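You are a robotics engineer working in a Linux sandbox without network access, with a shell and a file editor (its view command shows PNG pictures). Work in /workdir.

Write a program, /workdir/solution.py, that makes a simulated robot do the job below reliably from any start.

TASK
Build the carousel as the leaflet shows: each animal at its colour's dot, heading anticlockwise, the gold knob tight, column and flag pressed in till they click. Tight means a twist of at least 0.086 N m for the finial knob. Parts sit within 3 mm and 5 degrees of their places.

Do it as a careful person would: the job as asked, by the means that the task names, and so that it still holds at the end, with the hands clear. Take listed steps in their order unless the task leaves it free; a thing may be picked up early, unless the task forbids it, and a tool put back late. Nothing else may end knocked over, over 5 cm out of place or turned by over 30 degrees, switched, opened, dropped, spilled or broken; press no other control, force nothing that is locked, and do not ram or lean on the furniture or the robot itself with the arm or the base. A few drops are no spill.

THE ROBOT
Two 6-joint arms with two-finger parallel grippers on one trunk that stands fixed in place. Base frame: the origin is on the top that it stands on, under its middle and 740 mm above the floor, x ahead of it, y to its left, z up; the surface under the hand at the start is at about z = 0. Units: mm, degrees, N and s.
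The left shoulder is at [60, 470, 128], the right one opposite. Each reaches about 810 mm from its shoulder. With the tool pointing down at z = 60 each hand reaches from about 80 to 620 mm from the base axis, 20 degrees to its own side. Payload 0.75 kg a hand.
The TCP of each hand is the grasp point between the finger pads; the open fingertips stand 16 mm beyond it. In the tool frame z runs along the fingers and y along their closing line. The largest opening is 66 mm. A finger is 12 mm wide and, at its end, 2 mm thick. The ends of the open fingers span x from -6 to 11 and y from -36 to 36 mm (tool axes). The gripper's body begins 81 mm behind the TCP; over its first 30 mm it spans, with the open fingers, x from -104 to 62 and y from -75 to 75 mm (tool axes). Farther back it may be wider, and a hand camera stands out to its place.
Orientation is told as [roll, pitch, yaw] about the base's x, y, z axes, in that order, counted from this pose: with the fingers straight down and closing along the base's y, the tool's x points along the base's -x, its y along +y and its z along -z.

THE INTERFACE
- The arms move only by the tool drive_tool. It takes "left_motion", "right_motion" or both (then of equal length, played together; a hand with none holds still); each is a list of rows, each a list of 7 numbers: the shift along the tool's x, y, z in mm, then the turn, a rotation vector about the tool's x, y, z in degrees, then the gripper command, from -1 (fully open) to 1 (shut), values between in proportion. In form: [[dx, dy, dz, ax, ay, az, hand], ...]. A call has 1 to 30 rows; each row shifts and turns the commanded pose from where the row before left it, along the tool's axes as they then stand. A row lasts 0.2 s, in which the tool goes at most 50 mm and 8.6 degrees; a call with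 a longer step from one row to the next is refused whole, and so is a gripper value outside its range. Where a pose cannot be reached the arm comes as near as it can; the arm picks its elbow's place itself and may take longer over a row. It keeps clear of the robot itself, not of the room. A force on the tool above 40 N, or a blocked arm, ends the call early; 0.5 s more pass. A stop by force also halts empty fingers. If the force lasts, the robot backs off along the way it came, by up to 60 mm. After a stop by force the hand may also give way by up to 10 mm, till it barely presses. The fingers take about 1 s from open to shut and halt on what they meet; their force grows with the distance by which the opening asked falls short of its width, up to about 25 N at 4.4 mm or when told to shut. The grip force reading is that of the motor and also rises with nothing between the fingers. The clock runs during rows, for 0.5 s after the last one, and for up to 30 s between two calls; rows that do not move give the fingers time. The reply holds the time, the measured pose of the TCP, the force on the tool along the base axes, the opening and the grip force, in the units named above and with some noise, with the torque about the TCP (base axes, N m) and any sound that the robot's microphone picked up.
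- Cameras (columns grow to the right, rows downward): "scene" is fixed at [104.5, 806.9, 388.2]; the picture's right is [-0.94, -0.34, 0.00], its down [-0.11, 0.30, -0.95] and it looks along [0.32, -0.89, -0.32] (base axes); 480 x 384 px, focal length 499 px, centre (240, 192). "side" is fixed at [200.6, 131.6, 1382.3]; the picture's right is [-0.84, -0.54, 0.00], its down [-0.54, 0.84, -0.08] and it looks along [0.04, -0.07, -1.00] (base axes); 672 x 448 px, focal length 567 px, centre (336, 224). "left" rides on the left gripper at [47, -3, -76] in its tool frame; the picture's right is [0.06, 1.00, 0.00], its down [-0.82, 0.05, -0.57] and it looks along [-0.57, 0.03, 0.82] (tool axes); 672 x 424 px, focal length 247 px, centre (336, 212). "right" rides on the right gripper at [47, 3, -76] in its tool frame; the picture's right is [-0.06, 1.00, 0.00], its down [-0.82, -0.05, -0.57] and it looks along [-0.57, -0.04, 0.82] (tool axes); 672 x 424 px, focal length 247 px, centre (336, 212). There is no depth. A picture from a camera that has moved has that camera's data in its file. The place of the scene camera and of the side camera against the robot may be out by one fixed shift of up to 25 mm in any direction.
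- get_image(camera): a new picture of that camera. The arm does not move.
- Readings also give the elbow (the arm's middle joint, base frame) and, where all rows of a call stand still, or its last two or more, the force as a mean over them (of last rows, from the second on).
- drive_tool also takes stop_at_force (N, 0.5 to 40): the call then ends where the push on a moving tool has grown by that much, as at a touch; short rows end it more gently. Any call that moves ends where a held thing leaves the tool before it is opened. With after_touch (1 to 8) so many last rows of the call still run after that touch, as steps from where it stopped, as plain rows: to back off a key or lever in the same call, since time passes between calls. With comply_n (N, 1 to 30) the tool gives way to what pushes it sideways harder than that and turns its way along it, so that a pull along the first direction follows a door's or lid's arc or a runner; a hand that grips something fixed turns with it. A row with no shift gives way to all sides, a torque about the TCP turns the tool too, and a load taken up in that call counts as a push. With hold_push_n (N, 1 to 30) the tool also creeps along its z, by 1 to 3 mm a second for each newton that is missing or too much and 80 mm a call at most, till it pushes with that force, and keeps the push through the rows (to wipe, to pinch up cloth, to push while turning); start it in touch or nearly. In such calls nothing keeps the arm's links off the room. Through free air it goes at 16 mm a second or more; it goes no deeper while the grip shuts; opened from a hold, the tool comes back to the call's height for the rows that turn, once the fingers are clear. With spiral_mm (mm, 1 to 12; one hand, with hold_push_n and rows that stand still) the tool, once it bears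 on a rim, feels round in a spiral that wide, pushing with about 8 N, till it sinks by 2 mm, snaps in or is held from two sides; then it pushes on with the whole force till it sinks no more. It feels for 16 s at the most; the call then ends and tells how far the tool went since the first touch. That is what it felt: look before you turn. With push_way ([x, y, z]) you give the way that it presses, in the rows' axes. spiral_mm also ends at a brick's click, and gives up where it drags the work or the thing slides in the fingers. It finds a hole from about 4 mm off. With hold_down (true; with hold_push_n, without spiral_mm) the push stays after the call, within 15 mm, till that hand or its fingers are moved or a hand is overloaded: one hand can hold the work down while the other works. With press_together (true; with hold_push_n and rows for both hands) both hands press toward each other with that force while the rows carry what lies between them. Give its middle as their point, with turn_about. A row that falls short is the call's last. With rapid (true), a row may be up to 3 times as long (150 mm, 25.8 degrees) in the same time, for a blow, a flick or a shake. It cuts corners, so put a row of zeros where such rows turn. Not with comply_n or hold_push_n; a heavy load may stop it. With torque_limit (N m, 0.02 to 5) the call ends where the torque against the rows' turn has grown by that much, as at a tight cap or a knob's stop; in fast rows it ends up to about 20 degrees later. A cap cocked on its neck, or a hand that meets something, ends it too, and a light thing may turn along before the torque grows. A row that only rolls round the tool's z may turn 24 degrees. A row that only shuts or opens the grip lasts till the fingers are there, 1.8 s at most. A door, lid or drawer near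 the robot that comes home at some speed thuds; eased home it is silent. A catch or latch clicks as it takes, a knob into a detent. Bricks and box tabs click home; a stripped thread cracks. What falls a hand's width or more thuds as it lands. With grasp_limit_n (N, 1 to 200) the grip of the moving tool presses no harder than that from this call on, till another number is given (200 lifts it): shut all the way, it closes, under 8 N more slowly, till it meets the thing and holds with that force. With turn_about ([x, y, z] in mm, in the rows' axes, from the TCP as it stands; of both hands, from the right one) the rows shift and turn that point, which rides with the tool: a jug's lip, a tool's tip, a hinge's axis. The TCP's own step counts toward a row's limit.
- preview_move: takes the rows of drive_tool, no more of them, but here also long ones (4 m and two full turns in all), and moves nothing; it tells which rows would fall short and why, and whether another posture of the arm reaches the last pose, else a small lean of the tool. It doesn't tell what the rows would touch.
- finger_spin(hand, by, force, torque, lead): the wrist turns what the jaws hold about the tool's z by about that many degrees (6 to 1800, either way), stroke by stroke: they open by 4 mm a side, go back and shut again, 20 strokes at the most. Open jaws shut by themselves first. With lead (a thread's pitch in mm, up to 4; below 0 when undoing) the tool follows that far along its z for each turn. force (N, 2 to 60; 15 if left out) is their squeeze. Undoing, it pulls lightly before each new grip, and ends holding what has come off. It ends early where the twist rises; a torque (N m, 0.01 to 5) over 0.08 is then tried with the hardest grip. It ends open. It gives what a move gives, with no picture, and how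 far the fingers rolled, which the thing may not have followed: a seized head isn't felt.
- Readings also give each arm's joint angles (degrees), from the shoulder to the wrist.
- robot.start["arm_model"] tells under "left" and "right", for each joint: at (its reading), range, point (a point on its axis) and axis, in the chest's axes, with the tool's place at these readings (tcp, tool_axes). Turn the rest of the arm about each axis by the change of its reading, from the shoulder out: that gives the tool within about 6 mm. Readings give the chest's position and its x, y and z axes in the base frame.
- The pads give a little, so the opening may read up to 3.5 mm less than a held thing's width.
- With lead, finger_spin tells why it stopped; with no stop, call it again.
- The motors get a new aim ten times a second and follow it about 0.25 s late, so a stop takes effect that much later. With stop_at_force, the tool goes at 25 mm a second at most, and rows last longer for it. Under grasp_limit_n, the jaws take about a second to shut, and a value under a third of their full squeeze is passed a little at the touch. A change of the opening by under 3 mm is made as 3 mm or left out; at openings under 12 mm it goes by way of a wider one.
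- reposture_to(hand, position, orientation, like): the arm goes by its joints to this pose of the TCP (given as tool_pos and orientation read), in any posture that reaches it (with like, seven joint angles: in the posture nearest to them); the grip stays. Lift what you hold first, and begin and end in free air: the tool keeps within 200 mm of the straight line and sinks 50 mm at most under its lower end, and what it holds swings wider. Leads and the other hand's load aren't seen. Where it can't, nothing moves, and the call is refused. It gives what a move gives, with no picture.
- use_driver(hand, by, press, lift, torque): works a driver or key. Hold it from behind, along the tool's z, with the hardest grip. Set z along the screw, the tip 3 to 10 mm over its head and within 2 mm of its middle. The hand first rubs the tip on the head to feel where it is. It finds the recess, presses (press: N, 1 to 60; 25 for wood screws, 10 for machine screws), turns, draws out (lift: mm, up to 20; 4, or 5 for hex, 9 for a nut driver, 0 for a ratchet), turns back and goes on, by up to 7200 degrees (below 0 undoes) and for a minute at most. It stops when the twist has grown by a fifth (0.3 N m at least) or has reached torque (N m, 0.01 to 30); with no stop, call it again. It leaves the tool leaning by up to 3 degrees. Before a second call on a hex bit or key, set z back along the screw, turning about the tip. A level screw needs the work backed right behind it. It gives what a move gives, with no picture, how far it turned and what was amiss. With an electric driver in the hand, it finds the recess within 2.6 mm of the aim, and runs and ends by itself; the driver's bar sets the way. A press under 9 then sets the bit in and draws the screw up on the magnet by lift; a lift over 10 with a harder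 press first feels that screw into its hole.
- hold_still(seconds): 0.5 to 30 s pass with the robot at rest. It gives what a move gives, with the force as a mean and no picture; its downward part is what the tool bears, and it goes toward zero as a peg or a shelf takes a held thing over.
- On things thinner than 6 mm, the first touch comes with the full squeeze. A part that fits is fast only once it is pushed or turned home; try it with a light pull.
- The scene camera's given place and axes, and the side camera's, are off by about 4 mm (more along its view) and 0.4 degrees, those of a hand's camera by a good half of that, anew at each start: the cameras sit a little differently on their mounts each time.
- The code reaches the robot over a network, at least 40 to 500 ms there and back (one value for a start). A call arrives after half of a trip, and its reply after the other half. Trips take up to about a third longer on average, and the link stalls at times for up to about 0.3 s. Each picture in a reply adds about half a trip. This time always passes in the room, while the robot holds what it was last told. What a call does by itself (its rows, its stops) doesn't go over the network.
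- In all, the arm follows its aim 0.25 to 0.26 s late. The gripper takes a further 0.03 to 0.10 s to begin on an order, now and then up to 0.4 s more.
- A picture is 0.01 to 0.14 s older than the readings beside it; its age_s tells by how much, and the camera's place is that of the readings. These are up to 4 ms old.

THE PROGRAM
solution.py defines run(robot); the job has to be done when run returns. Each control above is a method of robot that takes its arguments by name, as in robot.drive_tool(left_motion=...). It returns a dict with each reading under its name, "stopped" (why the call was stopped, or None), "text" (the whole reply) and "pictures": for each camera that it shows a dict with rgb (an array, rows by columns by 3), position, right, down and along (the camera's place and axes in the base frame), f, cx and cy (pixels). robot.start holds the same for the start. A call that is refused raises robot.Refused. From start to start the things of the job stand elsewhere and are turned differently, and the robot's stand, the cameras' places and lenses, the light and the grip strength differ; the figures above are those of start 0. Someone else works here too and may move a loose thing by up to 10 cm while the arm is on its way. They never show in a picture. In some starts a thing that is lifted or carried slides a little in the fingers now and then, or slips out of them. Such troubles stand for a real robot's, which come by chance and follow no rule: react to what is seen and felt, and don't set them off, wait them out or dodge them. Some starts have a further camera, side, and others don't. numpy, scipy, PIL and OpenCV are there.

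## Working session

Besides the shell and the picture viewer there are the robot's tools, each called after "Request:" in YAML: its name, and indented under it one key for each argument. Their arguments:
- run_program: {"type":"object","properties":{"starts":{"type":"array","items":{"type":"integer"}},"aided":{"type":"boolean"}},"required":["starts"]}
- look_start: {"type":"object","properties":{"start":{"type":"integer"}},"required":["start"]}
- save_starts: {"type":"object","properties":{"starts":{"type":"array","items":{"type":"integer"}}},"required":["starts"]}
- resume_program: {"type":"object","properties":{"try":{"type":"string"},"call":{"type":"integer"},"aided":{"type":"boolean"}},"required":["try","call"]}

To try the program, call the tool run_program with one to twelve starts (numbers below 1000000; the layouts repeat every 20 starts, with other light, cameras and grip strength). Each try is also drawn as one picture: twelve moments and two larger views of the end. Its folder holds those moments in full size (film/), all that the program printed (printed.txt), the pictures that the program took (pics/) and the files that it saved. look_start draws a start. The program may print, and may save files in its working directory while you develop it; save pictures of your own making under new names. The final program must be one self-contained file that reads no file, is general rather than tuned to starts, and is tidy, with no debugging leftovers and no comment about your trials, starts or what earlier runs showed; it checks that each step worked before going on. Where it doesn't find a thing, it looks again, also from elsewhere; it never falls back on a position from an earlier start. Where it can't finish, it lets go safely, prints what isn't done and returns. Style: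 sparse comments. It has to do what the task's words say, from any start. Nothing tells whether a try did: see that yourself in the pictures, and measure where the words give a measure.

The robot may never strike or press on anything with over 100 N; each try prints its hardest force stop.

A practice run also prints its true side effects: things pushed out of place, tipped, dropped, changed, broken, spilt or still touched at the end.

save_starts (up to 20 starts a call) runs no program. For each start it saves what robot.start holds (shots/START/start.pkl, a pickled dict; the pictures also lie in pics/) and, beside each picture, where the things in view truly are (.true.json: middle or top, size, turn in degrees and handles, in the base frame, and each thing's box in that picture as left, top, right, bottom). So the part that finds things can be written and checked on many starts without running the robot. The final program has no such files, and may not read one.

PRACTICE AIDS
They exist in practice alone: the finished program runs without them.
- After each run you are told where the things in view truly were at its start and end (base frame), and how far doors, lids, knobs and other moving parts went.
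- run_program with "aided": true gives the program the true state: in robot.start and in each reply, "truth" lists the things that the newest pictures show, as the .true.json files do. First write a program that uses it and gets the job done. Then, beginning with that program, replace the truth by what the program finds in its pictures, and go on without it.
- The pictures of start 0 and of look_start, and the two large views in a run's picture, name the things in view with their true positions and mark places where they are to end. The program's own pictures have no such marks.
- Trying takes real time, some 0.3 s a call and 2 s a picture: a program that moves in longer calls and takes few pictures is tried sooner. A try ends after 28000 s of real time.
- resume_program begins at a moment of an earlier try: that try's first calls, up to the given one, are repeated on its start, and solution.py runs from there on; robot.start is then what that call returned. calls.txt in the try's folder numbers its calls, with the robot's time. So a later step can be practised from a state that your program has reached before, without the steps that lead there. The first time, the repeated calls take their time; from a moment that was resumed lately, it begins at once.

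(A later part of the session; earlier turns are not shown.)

```bash
cd /workdir/dev && cat motion.py
```

```text
from world import *


# ---------------------------------------------------------------- hands

WIDEST = 66.0
TALLEST = 175.0
WOBBLE = spread(0.25, 0.08)
JOINT_STIFFNESS = np.array([800, 250, 275, 100, 125, 10]) * 1000.0


class Trouble(Exception):
    """A step didn't go as meant."""


def hand_boxes(opening):
    """Low and high corners of boxes round the gripper in its tool frame; the fingers come first."""
    boxes = []
    for z0, z1, x, inner, outer in ((12, 16, 7, 0, 4), (6, 12, 9, 0, 6), (-6, 6, 13, 0, 11), (-20, -6, 18, 1, 16),
                                    (-36, -20, 24, 1, 20), (-72, -36, 29, 2, 24)):
        boxes += [(-x, opening / 2 + inner, z0, x, opening / 2 + outer, z1),
                  (-x, -opening / 2 - outer, z0, x, -opening / 2 - inner, z1)]
    boxes += [(-25, -76, -100, 20, 76, -71), (-40, -32, -225, 34, 32, -100),
              (-115, -24, -138, -40, 24, -91), (20, -13, -93, 63, 13, -70)]
    return np.array(boxes, float).reshape(-1, 2, 3)


def box_points(boxes, step):
    points = []
    for lo, hi in boxes:
        ticks = [np.linspace(a, b, int((b - a) / step) + 2) for a, b in zip(lo, hi)]
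        grid = np.stack(np.meshgrid(*ticks), -1).reshape(-1, 3)
        points.append(grid[((grid == lo) | (grid == hi)).any(1)])
    return np.vstack(points)


def box_distance(boxes, X):
    X = X[(abs(X - [-25, 0, -105]) < [120, 106, 150]).all(1)]
    d = abs(X[:, None] - boxes.mean(1)) - (boxes[:, 1] - boxes[:, 0]) / 2
    return (np.linalg.norm(np.maximum(d, 0), axis=-1) + np.minimum(d.max(-1), 0)).min(initial=99)


def tool_reading(reply, name):
    turn = Rotation.from_euler('xyz', reply[name + '_orientation'], degrees=True)
    return pose(reply[name + '_tool_pos'], turn.as_matrix() @ DOWN_POSE)


class Slack:
    """How far each joint rests behind its command: a bias, and friction against its last way."""

    def __init__(self):
        friction = np.radians([0.13, 0.8, 0.42, 0.1, 0.25, 0.2])
        self.x = np.c_[np.zeros(6), friction]
        self.P = np.array([np.diag([0.005 ** 2, (0.4 * f) ** 2]) for f in friction])
        self.noise = (0.001 + 0.12 * friction) ** 2

    def lead(self, way):
        return self.x[:, 0] + way * self.x[:, 1]

    def forget(self, deg):
        self.P[:, 0, 0] += np.radians(deg) ** 2

    def learn(self, way, lag, moved):
        for j in np.flatnonzero(abs(way) > 0.9):
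            h = np.array([1, way[j]])
            miss = lag[j] - h @ self.x[j]
            self.P[j] += np.diag([0.5, 0.1]) * self.noise[j]
            if moved[j] * way[j] > 0.001 or miss * way[j] > 0:
                gain = self.P[j] @ h / (h @ self.P[j] @ h + self.noise[j])
                self.x[j] += gain * miss
                self.P[j] -= np.outer(gain, h @ self.P[j])
        self.x[:, 1] = np.clip(self.x[:, 1], 0.0005, 0.04)


class Hand:
    def __init__(self, rig, name):
        start = rig.robot.start
        self.rig, self.name = rig, name
        self.chain = Chain(start['arm_model'][name], np.array(start['chest position']))
        self.side = np.sign(self.chain.shoulder[1])
        self.tool = Tool(rig.belief, self.chain)
        self.tool.set(tool_reading(start, name))
        self.frame = Node(rig.belief, WOBBLE, None, self.tool)
        self.mount = inv(self.tool.read) @ picture_pose(start['pictures'][name])
        self.camera = Node(rig.belief, spread(2.5, 0.3), self.mount, self.frame)
        self.slack = Slack()
        self.command, self.jaws, self.trail, self.held, self.grip = self.tool.read, -1.0, [], None, None
        self.note(start)

    def note(self, reply):
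        self.reads(tool_reading(reply, self.name))
        self.opening = reply[self.name + '_opening']
        self.force = np.array(reply[self.name + '_contact_force'])
        self.twist = -self.tool.read[:3, 2] @ reply[self.name + '_wrist_torque']
        self.posture = {'position': list(reply[self.name + '_tool_pos']),
                        'orientation': list(reply[self.name + '_orientation']),
                        'like': list(reply[self.name + '_joint angles'])}

    def reads(self, T):
        """What the arm's model misses is drawn afresh as the arm moves."""
        keep = 0.98 * np.exp(-apart(self.tool.read, T, 60, 15))
        self.frame.local = blend(np.eye(4), self.frame.local, keep)
        self.rig.belief.loosen(self.frame, WOBBLE * (1 - keep ** 2), keep)
        self.tool.set(T)

    @property
    def T(self):
        return self.frame.T

    @property
    def q(self):
        return self.chain.joints(self.tool.read)

    @staticmethod
    @functools.lru_cache(20)
    def boxes(opening):
        return [block(*box.T.ravel(), HAND) for box in hand_boxes(opening)]

    def joints_for(self, T):
        return self.chain.joints(self.tool.reading_for(T @ inv(self.frame.local)))

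    def room(self, T):
        """Degrees to spare in the joints with the tool at T."""
        rough = self.chain.room(self.chain.joints(T))
        return self.chain.room(self.joints_for(T)) if rough > -16 else rough

    def drive(self, commands, rest=0, **options):
        """Plays commanded poses, one a row where they are close enough; False if it was cut short."""
        poses, last = [], self.command
        for T in commands:
            n = int(np.ceil(max(apart(last, T, 45, 8), 1)))
            poses += [blend(last, T, (i + 1) / n) for i in range(n)]
            last = T
        poses += [last] * rest
        for i in range(0, len(poses), 30):
            steps = [inv(A) @ B for A, B in zip([self.command] + poses[i:], poses[i:i + 30])]
            rows = [[float(v) for v in (*D[:3, 3], *np.degrees(rotvec(D[:3, :3])), self.jaws)] for D in steps]
            reply = self.rig.call('drive_tool', **{self.name + '_motion': rows}, **options)
            self.command = poses[i:i + 30][-1]
            cut = reply['stopped'] or 'out of reach' in reply['text']
            if 'now the measured one' in reply['text']:
                self.command = self.tool.read
            elif cut:
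                self.stay()
            self.check_load(reply['text'])
            if cut:
                self.slack.forget(0.4)
                return False
        return True

    def check_load(self, text):
        if self.held and ('left the tool' in text or self.opening < 2):
            part, self.held = self.held, None
            part.put(part.T, part.play)
            part.found = part.missed = False
            raise Trouble(f'the {part.name} slipped out')

    def stay(self):
        """Makes the present pose the commanded one."""
        read = self.tool.read
        self.rig.call('reposture_to', hand=self.name, **self.posture)
        self.command = read

    def jacobian(self, point):
        """How each joint shifts a point that rides with the tool, and turns the tool."""
        points, axes, _ = self.chain.frames(self.q)
        return np.r_[np.cross(axes, point - points).T, axes.T]

    def follow(self, path, rest=1, free=True, **options):
        """Goes through joint poses, with each joint's command leading by its friction."""
        trail, way, commands = [self.q], np.zeros(6), []
        for q in path:
            way = np.clip(way + (q - trail[-1]) / np.radians([0.03, 0.05, 0.05, 0.08, 0.08, 0.15]), -1, 1)
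            commands.append(self.chain.tool(q + self.slack.lead(way)))
            trail.append(q)
        done = self.drive(commands, rest, **options)
        if done and free:
            self.slack.learn(way, self.chain.joints(self.command) - self.q, self.q - trail[0])
        return done

    def line(self, T, step=12.0, **options):
        start = self.T
        n = int(np.ceil(max(apart(start, T, step, 5), 1)))
        return self.follow([self.joints_for(blend(start, T, (i + 1) / n)) for i in range(n)], **options)

    def roll(self, by, step, lead=0.0, **options):
        """Turns the wrist alone, by that step a row, and advances by the lead with each turn."""
        turns = np.linspace(0, by, int(np.ceil(abs(by) / step)) + 1)[1:]
        return self.drive([self.command @ pose(UP * lead * turn / 360, rz(turn)) for turn in turns], **options)

    def miss(self, T, point=(0, 0, 0)):
        return apply(T, point) - apply(self.T, point)

    def settle(self, T, point=(0, 0, 0), within=0.5, height=1.5, tries=5):
        """Brings the tool to T till that point of its frame is close enough to its place."""
        for _ in range(tries):
            miss = self.miss(T, point)
            if norm(miss[:2]) < within and abs(miss[2]) < height and norm(between(self.T, T)[3:]) < 0.012:
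                return True
            if not self.line(T):
                return False
        return norm(self.miss(T, point)) < 2 * (within + height)

    def open(self, width):
        self.jaws = float(np.clip(1 - 2 * width / WIDEST, -1, 1))
        self.drive([], 1, grasp_limit_n=200)

    def shut(self, force=200):
        self.jaws = 1.0
        self.drive([], 1, grasp_limit_n=force)

    def travel(self, T, opening=None, margin=10.0):
        """Goes to T round whatever is in the way; False where no way is found or it is cut short."""
        route = Space(self).route(self.q, self.joints_for(T), max(opening or 0, self.opening), margin)
        if route is None:
            return False
        self.trail = route
        if opening is not None:
            self.jaws = float(np.clip(1 - 2 * opening / WIDEST, -1, 1))
        path = []
        for a, b in zip(route, route[1:]):
            n = int(np.ceil(1.4 * strides(self.chain, a, b, 34 if self.held else 42, 7.5))) + 1
            s = (np.arange(n) + 1) / n
            path += [a + (b - a) * share for share in s * s * (3 - 2 * s)]
        return self.follow(path, rest=2)


def strides(chain, a, b, mm, deg):
    way = [chain.tool(a + (b - a) * s) for s in np.linspace(0, 1, 4)]
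    return sum(apart(A, B, mm, deg) for A, B in zip(way, way[1:]))


def post(at, radius, height):
    return np.array([[*(polar(radius, a) + at), z] for a in range(0, 360, 20) for z in range(0, height, 20)])


class Space:
    """What a hand has to keep clear of."""
    CORNERS = np.array(list(itertools.product((0, 1), repeat=3)))

    def __init__(self, hand, skip=(), alone=False):
        self.hand, rig = hand, hand.rig
        things = [t for t in rig.things if (t.found or t.missed) and t is not hand.held and t not in skip]
        self.points = np.vstack([apply(t.T, t.kind.cloud) for t in things] + [rig.fixtures])
        other = rig.other(hand)
        away = UP * 2000 * alone
        joints = other.chain.frames(other.q)[0] + away
        self.partner = apply(other.T, box_points(hand_boxes(other.opening), 25)) + away
        self.partner_links = np.linspace(joints[2], joints[3], 10)
        self.add_partner([])

    def add_partner(self, clouds):
        self.partner = np.vstack([self.partner, *clouds])
        self.tree = cKDTree(np.vstack([self.points, self.partner]))

    def gap(self, T, opening, load=None):
        """The least distance from the arm, with the tool at T, and from its load to anything else."""
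        boxes, into, chain = hand_boxes(opening), inv(T), self.hand.chain
        corners = apply(T, boxes[:, self.CORNERS, range(3)].reshape(-1, 3))
        joints = chain.frames(chain.joints(T))[0]
        links = np.vstack([np.linspace(joints[2], joints[3], 10), np.linspace(joints[1], joints[2], 8)[5:]])
        gaps = [box_distance(boxes, apply(into, self.points)),
                corners[:, 2].min() - self.hand.rig.floor + 6,
                (self.hand.rig.back + 0.55 * corners[:, 2] - corners[:, 0]).min() * 0.85,
                box_distance(boxes, apply(into, self.partner)) - 14,
                np.linalg.norm(corners[:, None] - self.partner_links, axis=-1).min() - 60,
                self.tree.query(links, distance_upper_bound=90)[0].min() - 45,
                np.linalg.norm(links[:, None] - self.partner_links, axis=-1).min() - 105]
        if load is not None:
            X = apply(T, load)
            gaps += [self.tree.query(X, distance_upper_bound=30)[0].min() - 1.5, X[:, 2].min() - 16]
        return min(gaps + [30])

    def route(self, start, goal, opening, margin):
        """Joint poses from start to goal between which the way is clear, from a growing roadmap."""
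        hand, chain, rng = self.hand, self.hand.chain, self.hand.rig.rng
        load = apply(hand.held.local, hand.held.kind.cloud[::3]) if hand.held else None

        def gap(q):
            return self.gap(hand.tool.model(chain.tool(q))[0], opening, load)

        ends = [(chain.tool(q)[:3, 3], min(gap(q), margin) - 1.5) for q in (start, goal)]

        def free(q):
            p = chain.tool(q)[:3, 3]
            return gap(q) >= min([margin + 6] + [g + 0.12 * norm(p - e) for e, g in ends])

        def clear(a, b):
            shares = np.linspace(0, 1, int(strides(chain, a, b, 12, 6)) + 3)[1:-1]
            return all(free(a + (b - a) * s) for s in rng.permutation(shares))

        def moved(q, by):
            T = chain.tool(q)
            for lean in (0, 10, 20, 30):
                swing = rot(np.radians(lean) * np.r_[np.sin(q[0]), -np.cos(q[0]), 0])
                there = chain.joints(pose(T[:3, 3] + by, swing @ T[:3, :3]))
                if chain.room(there) > 0:
                    return there

        nodes, known = [start, goal], {}
        for wave in range(12):
            marks = np.array([np.r_[chain.tool(q)[:3, 3], 200 * q[3:]] for q in nodes])
            cost = np.linalg.norm(marks[:, None] - marks, axis=-1) + 60
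            while True:
                for (i, j), good in known.items():
                    cost[i, j] = cost[j, i] = cost[i, j] if good else 0
                before, way = dijkstra(cost, indices=1, return_predecessors=True)[1], [0]
                if before[0] < 0:
                    break
                while way[-1] != 1:
                    way.append(before[way[-1]])
                for leg in zip(way, way[1:]):
                    known[leg] = leg in known or clear(nodes[leg[0]], nodes[leg[1]])
                    if not known[leg]:
                        break
                else:
                    return [nodes[i] for i in way]
            fresh = [moved(start + (goal - start) * rng.uniform(0.2, 0.8), rng.normal(size=3) * 50 + UP * 90)]
            if wave == 2:
                fresh += hand.trail + [np.r_[goal[:3], start[3:]], np.r_[start[:3], goal[3:]]]
            if wave > 3:
                fresh += [moved(start + (goal - start) * rng.uniform(size=6), rng.normal(size=3) * 60 + UP * 60)]
            for q in (start, goal):
                back = -chain.tool(q)[:3, 2] * rng.uniform(20, 120)
                fresh += [moved(q, UP * (45, 100, 160, 20)[wave % 4] + rng.normal(size=3) * 4 * wave),
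                          moved(q, back + rng.normal(size=3) * 10 * wave + UP * 20)]
            nodes += [q for q in fresh if q is not None and free(q)]


class Rig:
    """The robot, and what it believes about itself and the things."""

    def __init__(self, robot):
        self.robot, self.belief, self.rng = robot, Belief(), np.random.default_rng(0)
        self.left, self.right = Hand(self, 'left'), Hand(self, 'right')
        self.hands = self.left, self.right
        self.fixtures = np.vstack([post((0, 0), 55, 500)] + [post(h.chain.shoulder[:2], 70, 150) for h in self.hands])
        self.things, self.parts, self.clicks, self.votes = [], [], 0, np.zeros(4)
        self.back, self.floor, self.lens = 415.0, TALLEST, {}
        self.plinth = self.canopy = self.stock = None

    def other(self, hand):
        return self.right if hand is self.left else self.left

    def call(self, control, **arguments):
        try:
            reply = getattr(self.robot, control)(**arguments)
        except self.robot.Refused as refusal:
            raise Trouble(f'{control} was refused: {refusal}')
        heard = ' '.join(line for line in reply['text'].splitlines() if line.startswith('heard'))
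        self.clicks += 'snap' in heard or 'click' in heard
        for hand in self.hands:
            if hand.name + '_tool_pos' in reply:
                hand.note(reply)
        return reply

    def view(self, hand):
        picture = self.call('get_image', camera=hand.name)['pictures'][hand.name]
        hand.reads(picture_pose(picture) @ inv(hand.mount))
        self.lens[hand.name] = View(picture, hand.camera)
        return self.lens[hand.name]

    def screens(self, thing, but=None):
        """Whatever may hide a thing or stand behind it."""
        return ([(t.pieces, t.T) for t in self.things if t.found and t is not thing]
                + [(hand.boxes(round(hand.opening)), hand.T) for hand in self.hands if hand is not but])
```

```bash
cd /workdir/dev && cat sight.py plan.py
```

```text
from motion import *


# ---------------------------------------------------------------- looking

STANDING = spread([2.5, 2.5, 0.3], [0.3, 0.3, 2.5])
LYING = spread([2.5, 2.5, 1.5], 3)
MOVED = spread([40, 40, 2.0], [0.3, 0.3, 20])
FALLEN = spread([40, 40, 6.0], [8, 8, 20])
GRIPPED = spread([2.0, 0.5, 2.0], [1.2, 4.0, 1.2])
SEATED = spread([0.3, 0.3, 1.0], [0.7, 0.7, 0.8])
PEG_TURNS = np.arange(-45, 45, 1.0)


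def in_sight(view, X, bodies, spare=0.0):
    eye = view.node.T[:3, 3]
    depth = cast(bodies, eye, unit(X - eye).reshape(-1, 3))[0].reshape(X.shape[:-1])
    return view.shows(view.project(X)) & (depth > np.linalg.norm(X - eye, axis=-1) - spare)


def miscount(view, T, bodies):
    """By how many stripes a pole at T has to be shifted along itself for its first and last stripe to be right."""
    front = 5.2 * unit(apply(inv(T), view.node.T[:3, 3]) * [1, 1, 0])
    X = apply(T, STRIPES[:, None] * UP + front)
    shade, shown = sample(view.soft, view.project(X)[None])[0], in_sight(view, X, bodies)
    redness = shade[:, 0] - shade[:, 1]
    red, white = shown & (redness > max(0.45, 0.6 * np.median(redness[2:5]))), shown & (redness < 0.28)
    return int(red[6] or white[1]) - int(red[0] or white[5])


def fitted(rig, view, thing, guess, doubt):
    others = rig.screens(thing)
    fit = Fit(view, thing.pieces, guess, doubt, others, rig.rng)
    fit.slip = miscount(view, fit.T, others + [(thing.pieces, fit.T)]) if thing.kind is POLE and fit.quality else 0
    fit.quality *= not fit.slip
    return fit


def agreement(rig, view, thing, T):
    """The share of a thing's borders that the view shows just where they would be at T."""
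    edges = Edges(view, thing.pieces, T, rig.screens(thing))
    if len(edges) < 12:
        return 0.0
    offset, found = edges.match(view, view.project(apply(T, edges.X)), 3)
    return found @ np.exp(-0.5 * offset ** 2) / (len(edges) + 8)


def see(rig, view, thing, carriers=(), witnesses=()):
    """Fits a thing near where it is believed to be and takes that in; None if too little of it would show.

    Where the fit is at odds with the belief, the thing or its carriers have moved, if the witnesses' views agree.
    """
    belief, camera, loose = rig.belief, view.node, (thing, *carriers)
    known, doubt = belief.doubt(thing, camera), belief.doubt(thing, camera, loose)
    fit = fitted(rig, view, thing, thing.T, known)
    if fit.quality < 0.8:
        wide = fitted(rig, view, thing, thing.T, doubt)
        fit = wide if wide.merit > fit.merit + 0.05 else fit
    if fit.count < 25:
        return None
    for twin in () if thing.built else thing.kind.twins:
        turned = fitted(rig, view, thing, fit.T @ twin, doubt)
        if turned.merit > max(fit.merit + 0.15, 0.55):
            thing.local, fit = thing.local @ twin, turned
    if fit.quality < 0.45:
        return False
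    away = between(thing.T, fit.seen)
    shock = away @ np.linalg.solve(np.eye(6) + fit.info @ known, fit.info @ away)
    fit.shock = shock  # dbg
    if shock > 40:
        gain = sum(agreement(rig, v, thing, fit.T) - agreement(rig, v, thing, thing.T) for v in witnesses or [view])
        fit.gain = gain  # dbg
        if gain < 0.06:
            return True
        for node in loose:
            belief.loosen(node, node.play)
    belief.update(thing, camera, fit.seen, fit.info)
    return True


def see_slid(rig, view, part):
    """Looks for a held part that has slid or swung in the fingers."""
    held = part.local
    for slide in (0, -12, 12):
        part.local = held @ pose(UP * slide)
        rig.belief.loosen(part, 6 * part.play, 0)
        if see(rig, view, part):
            return True
    part.local = held
    return False


def spot(rig, view, thing, regions, play, least=0.45, decoys=()):
    """Searches regions (rests, centre, reach) for a thing and takes in the best match, if that is good enough."""
    belief, camera, kind = rig.belief, view.node, thing.kind
    eye, before = camera.T[:3, 3], (thing.T, thing.play, thing.parent)
    thing.found = False
    view.cover(rig.screens(thing))
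    others = [other.middle for other in rig.things if other.found] + list(decoys)

    def trial(T):
        thing.put(T, play)
        ray, pinned = unit(thing.middle - eye), np.zeros((6, 6))
        pinned[:3, :3], pinned[5, 5] = (np.eye(3) - np.outer(ray, ray)) / 3 ** 2, np.radians(0.5 * kind.step) ** -2
        fit = fitted(rig, view, thing, T, np.linalg.inv(np.linalg.inv(belief.doubt(thing, camera)) + pinned))
        taken = any(norm(apply(fit.T, kind.middle) - middle) < 18 for middle in others)
        return fit.merit * (not taken) * (fit.count >= 20), T, fit

    def restriped(T, slip):
        shift, ray = T[:3, 2] * slip * (STRIPES[1] - STRIPES[0]), apply(T, kind.middle) - eye
        return pose(shift - ray * shift[2] / ray[2]) @ T

    trials = [trial(T) for region in regions for T in scan(view, thing.pieces, *region, 6)]
    trials += [trial(restriped(T, fit.slip)) for _, T, fit in trials if fit.slip]
    if trials:
        trials += [trial(max(trials, key=lambda t: t[0])[1] @ twin) for twin in kind.twins]
        merit, T, fit = max(trials, key=lambda t: t[0])
        if merit > least:
            thing.put(T, play)
            belief.update(thing, camera, fit.seen, fit.info)
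            return True
    thing.put(*before)
    thing.found = False
    return False


def orient(rig, view, plinth):
    """Turns the plinth's estimate by the quarter turns that the dots' colours call for."""
    spots = apply(plinth.T, [[[*polar(76, 90 * k + side), DECK] for side in (0, -20, 20)] for k in range(4)])
    shown = in_sight(view, spots, rig.screens(plinth)).all(1)
    shades = sample(view.soft, view.project(spots))
    steps, due = shades[:, 0] - shades[:, 1:].mean(1), SHADES[list(DOTS)] - SHADES[WOOD]
    rig.votes += [np.linalg.norm(steps - np.roll(due, k, 0), axis=1) @ shown for k in range(4)]
    turns = int(rig.votes.argmin())
    plinth.local, rig.votes = plinth.local @ pose(R=rz(90 * turns)), np.roll(rig.votes, -turns)


def peg_marks(rig, view, column, T):
    """For each of the peg's possible turns from T, how clearly the picture shows its three upright edges."""
    eye = apply(inv(T), view.node.T[:3, 3])
    facing, around = np.degrees(np.arctan2(eye[1], eye[0])), np.arange(-135, 136.0)
    X = apply(T, [[[*polar(15, facing + a), z] for z in range(2, 15)] for a in around])
    uv, shown = view.project(X), in_sight(view, X, rig.screens(column) + [(COLUMN.pieces[1:], T)], 1)
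    across = 0.9 * unit(uv[:, -1:] - uv[:, :1])[..., ::-1] * [-1, 1]
    shade = cv2.GaussianBlur(np.log(view.rgb + 12), (0, 0), 0.5)
    steps = sample(shade, uv + across) - sample(shade, uv - across)
    size = [norm(np.median(step[k], 0)) if k.sum() > 3 else 0 for step, k in zip(steps, shown)]
    near = wrap(PEG_TURNS + 45 - facing, 90)
    corners = [np.tanh(np.interp(near + a, around, size) / full) for a, full in ((0, 0.2), (-90, 0.3), (90, 0.3))]
    return 2 * corners[0] * np.cos(np.radians(2 * near)) + corners[1] + corners[2]


def aim(hand, target, heading, down, far, high=14, roll=0):
    """The tool pose from which the camera sees the target that many degrees off its axis, away from the fingers."""
    along = (leaning([0, 0, 0], heading, 0) @ hand.mount)[:3, 2]
    sight = np.r_[polar(np.cos(np.radians(down)), heading), -np.sin(np.radians(down))]
    T = leaning([0, 0, 0], heading, np.degrees(np.arcsin(-along[2])) - down + high)
    T = pose(R=rot(sight * np.radians(roll))) @ T
    return pose(target - far * sight - (T @ hand.camera.local)[:3, 3]) @ T


def foresee(view, thing, others, origin):
    """The information that a view should give on a thing's pose about an origin; the room is a poor backdrop."""
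    edges = Edges(view, thing.pieces, thing.T, others, gap=7)
    X, eye = apply(thing.T, edges.X), view.node.T[:3, 3]
    clear = edges.backed | on_table(eye + (X - eye) * eye[2] / np.maximum(eye[2] - X[:, 2:], 1))
    J = view.slopes(X, edges.n, origin)
    return J.T @ (J * np.where(clear, 2, 0.6)[:, None]) * edge_weight(2 * len(X)) * (len(X) > 14)


def bearing(hand, point):
    d = point - hand.chain.shoulder
    return np.degrees(np.arctan2(d[1], d[0]))


def park(hand):
    T = leaning([215, 330 * hand.side, 270], -40 * hand.side, 10)
    if apart(hand.T, T, 30, 15) > 1 and not hand.travel(T, None if hand.held else WIDEST):
        raise Trouble(f'the {hand.name} arm finds no way out')


def overlook(hand, point, turn, down, far, high=14):
    """Takes the camera to about that view of a point, or to the nearest that it can."""
    space, tries = Space(hand), 0
    for swing, lower, farther in sorted(itertools.product((0, -15, 15, -30, 30), (0, -10, 10, -20), (0, 30, 60, 100)),
                                        key=lambda way: abs(way[0]) / 15 + abs(way[1]) / 10 + way[2] / 30):
        T = aim(hand, point, bearing(hand, point) + hand.side * turn + swing, down + lower, far + farther, high)
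        if tries < 3 and hand.room(T) > 3 and space.gap(T, WIDEST) > 15:
            tries += 1
            if hand.travel(T, WIDEST, 15):
                return True
    return False
from sight import *


# ---------------------------------------------------------------- planning

LIFT = 35.0
TAKING, LEAVING = 18.0, 8.0
NO_MOVE = np.inf, None, None, None


def standoff(kind, grip):
    """How far the tool has to stay back from a grip for the part to be clear of the fingers."""
    X = apply(inv(grip.T), kind.cloud)
    return max(35.0, 26 - X[abs(X[:, 0]) < 25, 2].min())


@functools.cache
def clear_grips(kind, upright):
    """The grips that the fingers come to without brushing the part."""
    def clear(grip):
        X, boxes = apply(inv(grip.T), kind.cloud), hand_boxes(grip.width + LEAVING)
        return min(box_distance(boxes, X + UP * back) for back in range(0, 60, 6)) > 1.5

    return [grip for grip in (kind.upright_grips if upright else kind.side_grips) if clear(grip)]


class Planner:
    """Chooses the hand and the grip that take a part from one pose to another."""

    def __init__(self, rig, part):
        self.rig, self.part, self.kind, self.known = rig, part, part.kind, {}
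        self.spaces = {hand: Space(hand, [part], alone=True) for hand in rig.hands}

    def remembered(self, key, T, reckon):
        key = (*key, *np.rint(T[:3] * [50, 50, 50, 1]).ravel())
            self.known[key] = reckon()

    def posture(self, hand, T, rise):
        def reckon():
            q = hand.chain.joints(T)
            room = min(hand.room(T), hand.room(above(T, rise))) if hand.chain.room(q) > -8 else -1
            return max(0, 25 - room) / 15 + abs(q[3]) + abs(q[5]) / 2 if room > 0 else np.inf

        return self.remembered((hand.name, rise), T, reckon)

    def crowding(self, hand, grip, T, rise, spare):
        def reckon():
            back = standoff(self.kind, grip)
            stations = [(behind(T, back * share), grip.width + spare) for share in (0, 0.3, 0.6, 1)]
            gap = min(self.spaces[hand].gap(*station) for station in stations + [(above(T, rise), grip.width)])
            return max(0, 12 - gap) ** 2 / 25 if gap > 1 and hand.room(behind(T, back)) > 0 else np.inf

        return self.remembered((hand.name, rise, spare, grip.width), T, reckon)

    def leaving(self, hand, grip, goals, final):
        """The cheapest (cost, pose) of such goals, for a part that is held so."""
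        rise, best = self.kind.depth + self.kind.rise if final else LIFT, (np.inf, None)
        bounds = [(cost + self.posture(hand, goal @ grip.T, rise), goal) for cost, goal in goals]
        for bound, goal in sorted(bounds, key=lambda option: option[0]):
            if bound >= best[0]:
                break
            cost = bound + self.crowding(hand, grip, goal @ grip.T, rise, LEAVING)
            best = (cost, goal) if cost < best[0] else best
        return best

    def moves(self, starts, goals, final):
        """The cheapest (cost, hand, grip, goal) from each start; None stands for the part as it is held."""
        kind, part, found = self.kind, self.part, []
        leaving = functools.cache(lambda hand, grip: self.leaving(hand, grip, goals, final))
        for start in starts:
            if start is None:
                options = [(0, hand, Grip(inv(part.local), hand.grip.width, 0, hand.grip.final))
                           for hand in self.rig.hands if hand.held is part]
            else:
                ways = clear_grips(kind, bool(tilt_of(start) < 45))
                options = [(grip.cost + self.posture(hand, start @ grip.T, LIFT), hand, grip)
                           for hand in self.rig.hands for grip in ways if grip.final or not final]
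            best = NO_MOVE
            for bound, hand, grip in sorted(options, key=lambda option: option[0]):
                if bound < best[0] and (grip.final or not final):
                    cost = bound + (0 if start is None else self.crowding(hand, grip, start @ grip.T, LIFT, TAKING))
                    more, goal = leaving(hand, grip) if cost < best[0] else (np.inf, None)
                    best = (cost + more, hand, grip, goal) if cost + more < best[0] else best
            found.append(best)
        return found

    def rests(self, lying):
        """Poses in which the part could be left on bare places of the table."""
        kind, rig = self.kind, self.rig
        shapes = [pose(R=rz(yaw)) for yaw in range(0, 360, 30) if kind.stands] + (kind.lying()[::2] if lying else [])
        spots = np.array([(x, y, 0) for x in range(130, int(rig.back) - 25, 15) for y in range(-300, 301, 15)], float)
        room = np.minimum(cKDTree(rig.stock).query(spots[:, :2])[0] - 70,
                          cKDTree(self.spaces[rig.left].points[:, :2]).query(spots[:, :2])[0])
        chosen = []
        for k in np.argsort(-room):
            if len(chosen) < 5 and all(norm(spots[k] - spots[c]) > 45 for c in chosen):
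                chosen.append(k)
        return [pose(spots[k]) @ T for T in shapes for k in chosen
                if room[k] > np.linalg.norm(apply(T, kind.hull)[:, :2], axis=1).max() + 5]

    def next_move(self, start, seats):
        """(hand, grip, goal, whether that is a seat), by way of as few rests on the table as will do."""
        goals, final = [(0, seat) for seat in seats], True
        rests = self.rests(start is None or tilt_of(start) > 45)
        for _ in range(4):
            _, hand, grip, goal = self.moves([start], goals, final)[0]
            if hand:
                return hand, grip, goal, final
            costs = [move[0] for move in self.moves(rests, goals, final)]
            goals, final = [(cost, rest) for cost, rest in zip(costs, rests) if cost < np.inf], False
            rests = [rest for cost, rest in zip(costs, rests) if cost == np.inf]
        raise Trouble(f'neither hand can bring the {self.part.name} to its place')
```

```bash
cd /workdir/dev && sed -n 1,340p task.py
```

```text
from plan import *


# ---------------------------------------------------------------- finding the parts

SWEEP = ((10, 55, 0, 0), (45, 55, 0, 0), (-25, 60, -60, -50), (25, 70, -80, 40), (-5, 45, 20, -90), (55, 50, -30, 60))


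def lose(part):
    part.put(part.T, LYING)
    part.found, part.missed, part.built, part.squared, part.views = False, True, False, False, 0


def sweep(rig, hand, parts, centre, fallen=False):
    """Looks at a region from one side after another till each of these parts has shown twice."""
    park(rig.other(hand))
    decoys = []
    for turn, down, x, y in SWEEP:
        unsure = [part for part in parts if not part.found or part.views < 2]
        if not unsure:
            break
        target, focus = centre + [x, y * hand.side, 0], unsure[0] if fallen and unsure[0].found else None
        if focus:
            target = focus.middle
        elif all(part.found for part in unsure):
            target = np.mean([part.T[:3, 3] for part in unsure], 0)
        if not overlook(hand, target, turn, down, 220 if focus else 300, 20):
            continue
        view = rig.view(hand)
        see(rig, view, rig.plinth)
        for part in [part for part in rig.parts if part.found and not part.built]:
            seen = see(rig, view, part)
            part.views += bool(seen)
            if part in unsure and (seen is False or seen is None and part is focus):
                decoys += [part.middle] * (part is focus)
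                lose(part)
        for part in parts:
            if not part.found:
                seek(rig, view, part, centre, fallen, decoys)


def seek(rig, view, part, centre, fallen, decoys):
    rests = [part.kind.standing()] + [part.kind.lying()] * (fallen and bool(part.kind.falls))
    regions = [(way, centre * [1, 1, 0] + 2 * UP, 180) for way in rests]
    if fallen and part.T[2, 3] > 12:
        regions += [(rests[0], part.T[:3, 3], 20)]
    if fallen and norm(rig.plinth.T[:2, 3] - centre[:2]) < 240:
        regions += [(way, rig.plinth.T[:3, 3] + DECK * UP, 75) for way in rests]
    if spot(rig, view, part, regions, FALLEN if fallen else MOVED, decoys=decoys):
        away = np.r_[unit((part.middle - view.node.T[:3, 3]) * [1, 1, fallen]), 0, 0, 0]
        rig.belief.loosen(part, np.outer(away, away) * 7 ** 2)
        part.play, part.views = LYING if fallen else STANDING, 1


def find_carousel(rig):
    """Goes by the plinth, or by the canopy once that hides it."""
    plinth, flat = rig.plinth, spread([40, 40, 0.3], [0.1, 0.1, 20])
    mark = rig.canopy if rig.canopy.built else plinth
    known, above_table = plinth.T, UP * mark.T[2, 3]
    for y, hand in itertools.product((0, 120, -120), [hand for hand in rig.hands if not hand.held]):
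        centre = known[:3, 3] + [0, y, 0] + above_table
        park(rig.other(hand))
        if not overlook(hand, centre, 0, 65 - 20 * (mark is not plinth), 320):
            continue
        view = rig.view(hand)
        if spot(rig, view, mark, [(mark.kind.standing(), centre, 170)], flat, 0.55):
            if mark is plinth:
                rig.votes = np.zeros(4)
                orient(rig, view, plinth)
            else:
                T, seat = mark.T, min(mark.seats, key=lambda seat: abs(yaw_of(inv(mark.T) @ known @ seat)))
                plinth.put(T @ inv(seat), STANDING)
                mark.put(T, SEATED, plinth)
            plinth.play = spread([2.5, 2.5, 0.05], [0.03, 0.03, 2])
            return
    raise Trouble('the plinth is not in sight')


def calibrate(rig, hand):
    """Views of the plinth from all round tell the arm's errors."""
    park(rig.other(hand))
    for turn, down, far in ((0, 65, 290), (45, 50, 280), (-40, 50, 280), (10, 35, 300), (-15, 80, 270)):
        if overlook(hand, rig.plinth.middle, turn, down, far):
            view = rig.view(hand)
            if see(rig, view, rig.plinth):
                orient(rig, view, rig.plinth)
            else:
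                find_carousel(rig)


def survey(rig):
    find_carousel(rig)
    for hand in rig.hands:
        calibrate(rig, hand)
        sweep(rig, hand, [part for part in rig.parts if part.side == hand.side], np.array([300, 270 * hand.side, 0]))
    for hand, y in itertools.product(rig.hands, (130, 380, 270)):
        missing = [part for part in rig.parts if part.views < 2]
        if missing:
            sweep(rig, hand, missing, np.array([280, y * hand.side, 0]))
    if not all(part.found for part in rig.parts):
        raise Trouble('not all parts are in sight')
    clouds = np.vstack([apply(part.T, part.kind.cloud) for part in rig.parts])
    rig.stock, rig.back = clouds[:, :2], max(400, clouds[:, 0].max(), rig.plinth.T[0, 3] + 90) + 15
    rig.floor = TRAY_FLOOR


def recover(rig, part):
    """Finds a part that isn't where it was, and checks on its neighbours."""
    last = part.middle * [1, 1, 0]
    near = [part] + [p for p in rig.parts if p is not part and not p.built and norm(p.middle[:2] - last[:2]) < 200]
    for p in near:
        p.views = min(p.views, 1)
    places = sorted(itertools.product((150, 340), (-420, -210, 0, 210, 420), [0]), key=lambda p: norm(p - last))
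    for centre in [last, last] + places:
        centre = np.clip(centre, [150, -450, 0], [400, 450, 0])
        hand = min(rig.hands, key=lambda hand: norm(hand.chain.shoulder - centre))
        sweep(rig, hand, near, centre, True)
        near = [part]
        if part.found and part.views > 1:
            return
    raise Trouble(f'the {part.name} is not in sight')


# ---------------------------------------------------------------- taking and leaving

def take(rig, hand, part, grip):
    planned, far, wide = part.T, standoff(part.kind, grip), grip.width + TAKING

    def grasp():
        return (part.T if part.kind.period else turned_like(part.T, planned)) @ grip.T

    park(rig.other(hand))
    if not hand.travel(behind(grasp(), far), wide):
        raise Trouble(f'no way to the {part.name}')
    for back in (far, 20):
        hand.line(behind(grasp(), back), step=8)
        if see(rig, rig.view(hand), part) is False:
            lose(part)
        if not part.found or apart(grasp(), planned @ grip.T, 25, 25) > 1:
            hand.line(behind(hand.T, far + 15 - back))
            raise Trouble(f'the {part.name} is not where it was')
    T = grasp()
    hand.settle(behind(T, 12), within=0.8, tries=3)
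    hand.line(T, step=5)
    hand.settle(T, within=0.8, height=0.8, tries=2)
    say('   miss', hand.miss(T))
    hand.shut()
    say('   opening', hand.opening)
    if not max(2, grip.width - 5) < hand.opening < grip.width + 3:
        hand.open(wide)
        hand.line(behind(hand.T, far), free=False)
        lose(part)
        raise Trouble(f'the {part.name} is not between the fingers')
    part.pieces, part.squared, part.marks = part.kind.pieces, False, 0
    part.put(hand.T @ inv(grip.T), GRIPPED, hand.frame, UP * 8)
    hand.held, hand.grip = part, grip
    hand.slack.forget(0.3)


def fetch(rig, hand, part, grip):
    take(rig, hand, part, grip)
    hand.line(above(hand.T, LIFT), step=6)
    see(rig, rig.view(hand), part)


def lower(hand, part, goal, height, mouth, step=1.2, point=0.0):
    """Lowers a part in straight steps, steering a point of its axis, to a height over the goal; False if blocked."""
    out = unit((goal[:3, 3] - hand.chain.shoulder) * [1, 1, 0])
    across, calm, pushed, pauses, last = np.cross(UP, out), 2.0, 0.0, 5, None
    while True:
        z, miss = part.T[2, 3], apply(goal, UP * point) - apply(part.T, UP * point)
        over, sideways, down = z - goal[2, 3] - mouth, miss @ across, step
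        say('   . %5.1f r%5.1f t%5.1f F %.1f' % (over, miss @ out, sideways, hand.force[2]))
        if over + mouth < height + 0.4:
            return True
        if over > 1.5:
            calm = np.clip(hand.force[2], calm, 6)
        if hand.force[2] > calm + 3 or pushed > (16 if over > 1.5 else 8):
            return False
        if 0.5 < over < 3 and norm(miss[:2]) > 0.8 and pauses:
            down, pauses = 0.3, pauses - 1
        steer = (out * np.clip(0.3 * miss @ out, -0.45, 0.45)
                 + across * np.clip(0.6 * sideways + 0.5 * (sideways - (last or sideways)), -1.2, 1.2))
        if not hand.drive([pose(steer - UP * down) @ hand.command]):
            return False
        sunk, last = z - part.T[2, 3], sideways
        pushed = 0 if sunk > 0.6 * step else pushed + down - sunk


def release(hand, part):
    hand.stay()
    hand.held = None
    part.put(part.T, LYING)
    hand.open(hand.grip.width + LEAVING)
    hand.slack.forget(0.3)
    hand.line(behind(hand.T, standoff(part.kind, hand.grip)), step=6, free=False)


def set_down(rig, hand, part, goal):
    park(rig.other(hand))
    if not hand.travel(above(goal, 25) @ inv(part.local)):
        raise Trouble(f'no way to set the {part.name} down')
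    rig.belief.loosen(part, 0.3 * part.play)
    watch(rig, part, [hand], [])
    goal = goal if part.kind.period else turned_like(goal, part.T)
    hand.line(above(goal, 9) @ inv(part.local), step=4)
    lower(hand, part, goal, -5, 2, step=1.5)
    release(hand, part)
    part.put(pose([*(part.T - goal)[:2, 3], 0]) @ goal, LYING if tilt_of(goal) > 45 else STANDING)
    part.views = 2
    if see(rig, rig.view(hand), part) is False:
        lose(part)


# ---------------------------------------------------------------- mounting

LIGHT, FIRM = 6, 34
THREAD = 6.0


def vantage(rig, hand, part, goal):
    """Takes the other hand to where its camera tells most about the held part's foot over its goal."""
    other, kind, rng, space = rig.other(hand), part.kind, rig.rng, Space(rig.other(hand))
    seated, foot = goal @ inv(part.local), part.T[:3, 3]
    skin = box_points(hand_boxes(hand.opening + LEAVING), 25)
    stations = [seated, behind(seated, standoff(kind, hand.grip))]
    space.add_partner([apply(T, skin) for T in stations] + [apply(part.T, kind.cloud)])
    known = np.linalg.inv(rig.belief.doubt(part, rig.plinth) + spread(0.3, 0.3))
    target, options = foot - UP * 0.3 * (foot[2] - DECK), []
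    for way in rng.uniform([-80, 12, 110, -15, -130], [80, 55, 250, 20, 130], (2500, 5)):
        T = aim(other, target, bearing(other, target) + way[0], *way[1:])
        if other.room(T) > 4 and space.gap(T, WIDEST) > 14:
            view, blur = Prospect(rig.lens[other.name], T @ other.camera.local), 0
            for thing, least in ((part, spread(30, 30)), (part.landmarks[-1], spread(3, 1))):
                others = rig.screens(thing, other) + [(other.boxes(WIDEST), T)]
                blur = blur + np.linalg.inv(foresee(view, thing, others, foot) + np.linalg.inv(least))
            left = np.diag(np.linalg.inv(known + np.linalg.inv(blur))) @ [1, 1, 0.3, 400, 400, 200]
            options.append((left * (1 + abs(way[4]) / 600), T))
            options[-1] += (way,)  # dbg
            if len(options) == 70:
                break
    for option in sorted(options, key=lambda option: option[0])[:6]:
        if other.travel(option[1], WIDEST, 12):
            say('   vantage', len(options), np.round(option[2]), '%.2f' % np.sqrt(option[0]))
            return True
    return False


def watch(rig, part, hands, landmarks):
    """Brings the estimates of the carousel and the part up to date; tells whether the part showed."""
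    views = [rig.view(hand) for hand in hands]

    def shows(thing, carriers=()):
        return any([see(rig, view, thing, carriers, views) for view in views])

    base = shows(rig.plinth)
    steady = [base] + [shows(mark, [] if base else [rig.plinth]) for mark in landmarks[1:]]
    seen = shows(part)
    if hands[-1].held is part and not seen and not see_slid(rig, views[-1], part):
        raise Trouble(f'the {part.name} does not show in the hand')
    if landmarks and not any(steady):
        rig.plinth.found = False
        raise Trouble('the carousel is not where it was')
    return seen


def aimed(rig, part, seat):
    """The seat in the base frame; where any turn will do, with the part's present one."""
    goal = rig.plinth.T @ seat
    return turned_like(goal, part.T) if part.spins else goal


def misfit(rig, part, seat):
    """How far the part's foot is beside and over its seat, and by how many degrees it is askew."""
    d = between(aimed(rig, part, seat), part.T)
    say('   misfit', d[:3], np.degrees(d[3:]))
    return norm(d[:2]), d[2], np.degrees(norm(d[3:]))


def square_up(rig, hand, column, hands):
    """Finds how the column's peg is turned, from views of it at a few turns."""
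    start, space = hand.T, Space(hand)
    axis = pose(column.T[:3, 3])
    for turn in (0, -18, 18):
        T = axis @ pose(R=rz(turn)) @ inv(axis) @ start
        if turn == 0 or hand.room(T) > 2 and space.gap(T, hand.opening) > 2 and hand.line(T):
            view = rig.view(hands[0])
            see(rig, view, rig.plinth)
            see(rig, view, column)
            nominal = turned_like(column.T, hand.T @ inv(hand.grip.T))
            column.marks = column.marks + peg_marks(rig, view, column, nominal)
            say('   peg', turn, PEG_TURNS[column.marks.argmax()], np.round(column.marks[::3], 1))
    column.local = inv(hand.T) @ nominal @ pose(R=rz(PEG_TURNS[column.marks.argmax()]))
    column.pieces, column.squared = [SQUARE_PEG] + COLUMN.pieces[1:], True
    rig.belief.loosen(column, np.pad(np.outer(column.local[:3, 2], column.local[:3, 2]), (3, 0)) * np.radians(2) ** 2)


def align(rig, hand, part, seat, hands):
    """Brings the part upright over the mouth of its seat, coming from above."""
    depth, rise = part.kind.depth, part.kind.rise
    for shares in ((0.6, 0.35), (0.8, 0.4), (0.8, 0.4)):
        for share in shares:
            hand.line(above(aimed(rig, part, seat), depth + share * rise) @ inv(part.local), step=4)
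            watch(rig, part, hands, part.landmarks)
            beside, _, askew = misfit(rig, part, seat)
            if askew > 15 or beside > 20:
                raise Trouble(f'the {part.name} is not held as it seemed')
        if askew < 1.3 and beside < 3:
            break
    if askew > 2.5:
        raise Trouble(f'the {part.name} cannot be held upright')
    if Space(hand, [part], alone=True).gap(aimed(rig, part, seat) @ inv(part.local), hand.opening) < 0:
        raise Trouble(f'the hand has no room to put the {part.name} in')


def enter(rig, hand, part, seat, hands):
    """Tries the mouth lightly, at the likeliest pose and then round it, till the foot goes in."""
    kind = part.kind
    probes = [pose(R=rz(turn)) for turn in ((0, -2.5, 2.5, -5, 5) if kind is COLUMN else (0, 0))]
    probes += [pose([*shift, 0]) for shift in polar(0.9, rig.rng.uniform(0, 360) + np.array([0, 120, 240]))]
    for probe in probes:
        align(rig, hand, part, seat @ probe, hands)
        goal = aimed(rig, part, seat @ probe)
        checkpoint(rig, 'hover ' + part.name)
        if lower(hand, part, goal, kind.depth - part.bite, kind.depth):
            return goal
        say('   BLOCKED')
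        withdraw(rig, hand, part, seat)
    raise Trouble(f'the {part.name} does not go in')


def withdraw(rig, hand, part, seat):
    rise = (rig.plinth.T @ seat)[2, 3] + part.kind.depth + part.kind.rise - part.T[2, 3]
    hand.line(above(hand.T, max(rise, 0)), step=4, free=False)
    rig.belief.loosen(part, 0.3 * part.play)
    rig.belief.loosen(rig.plinth, 0.1 * rig.plinth.play)


def press(rig, hand, part, goal, force):
    """Pushes straight down, making up for the joints' give, till that force is read or a click is heard."""
```

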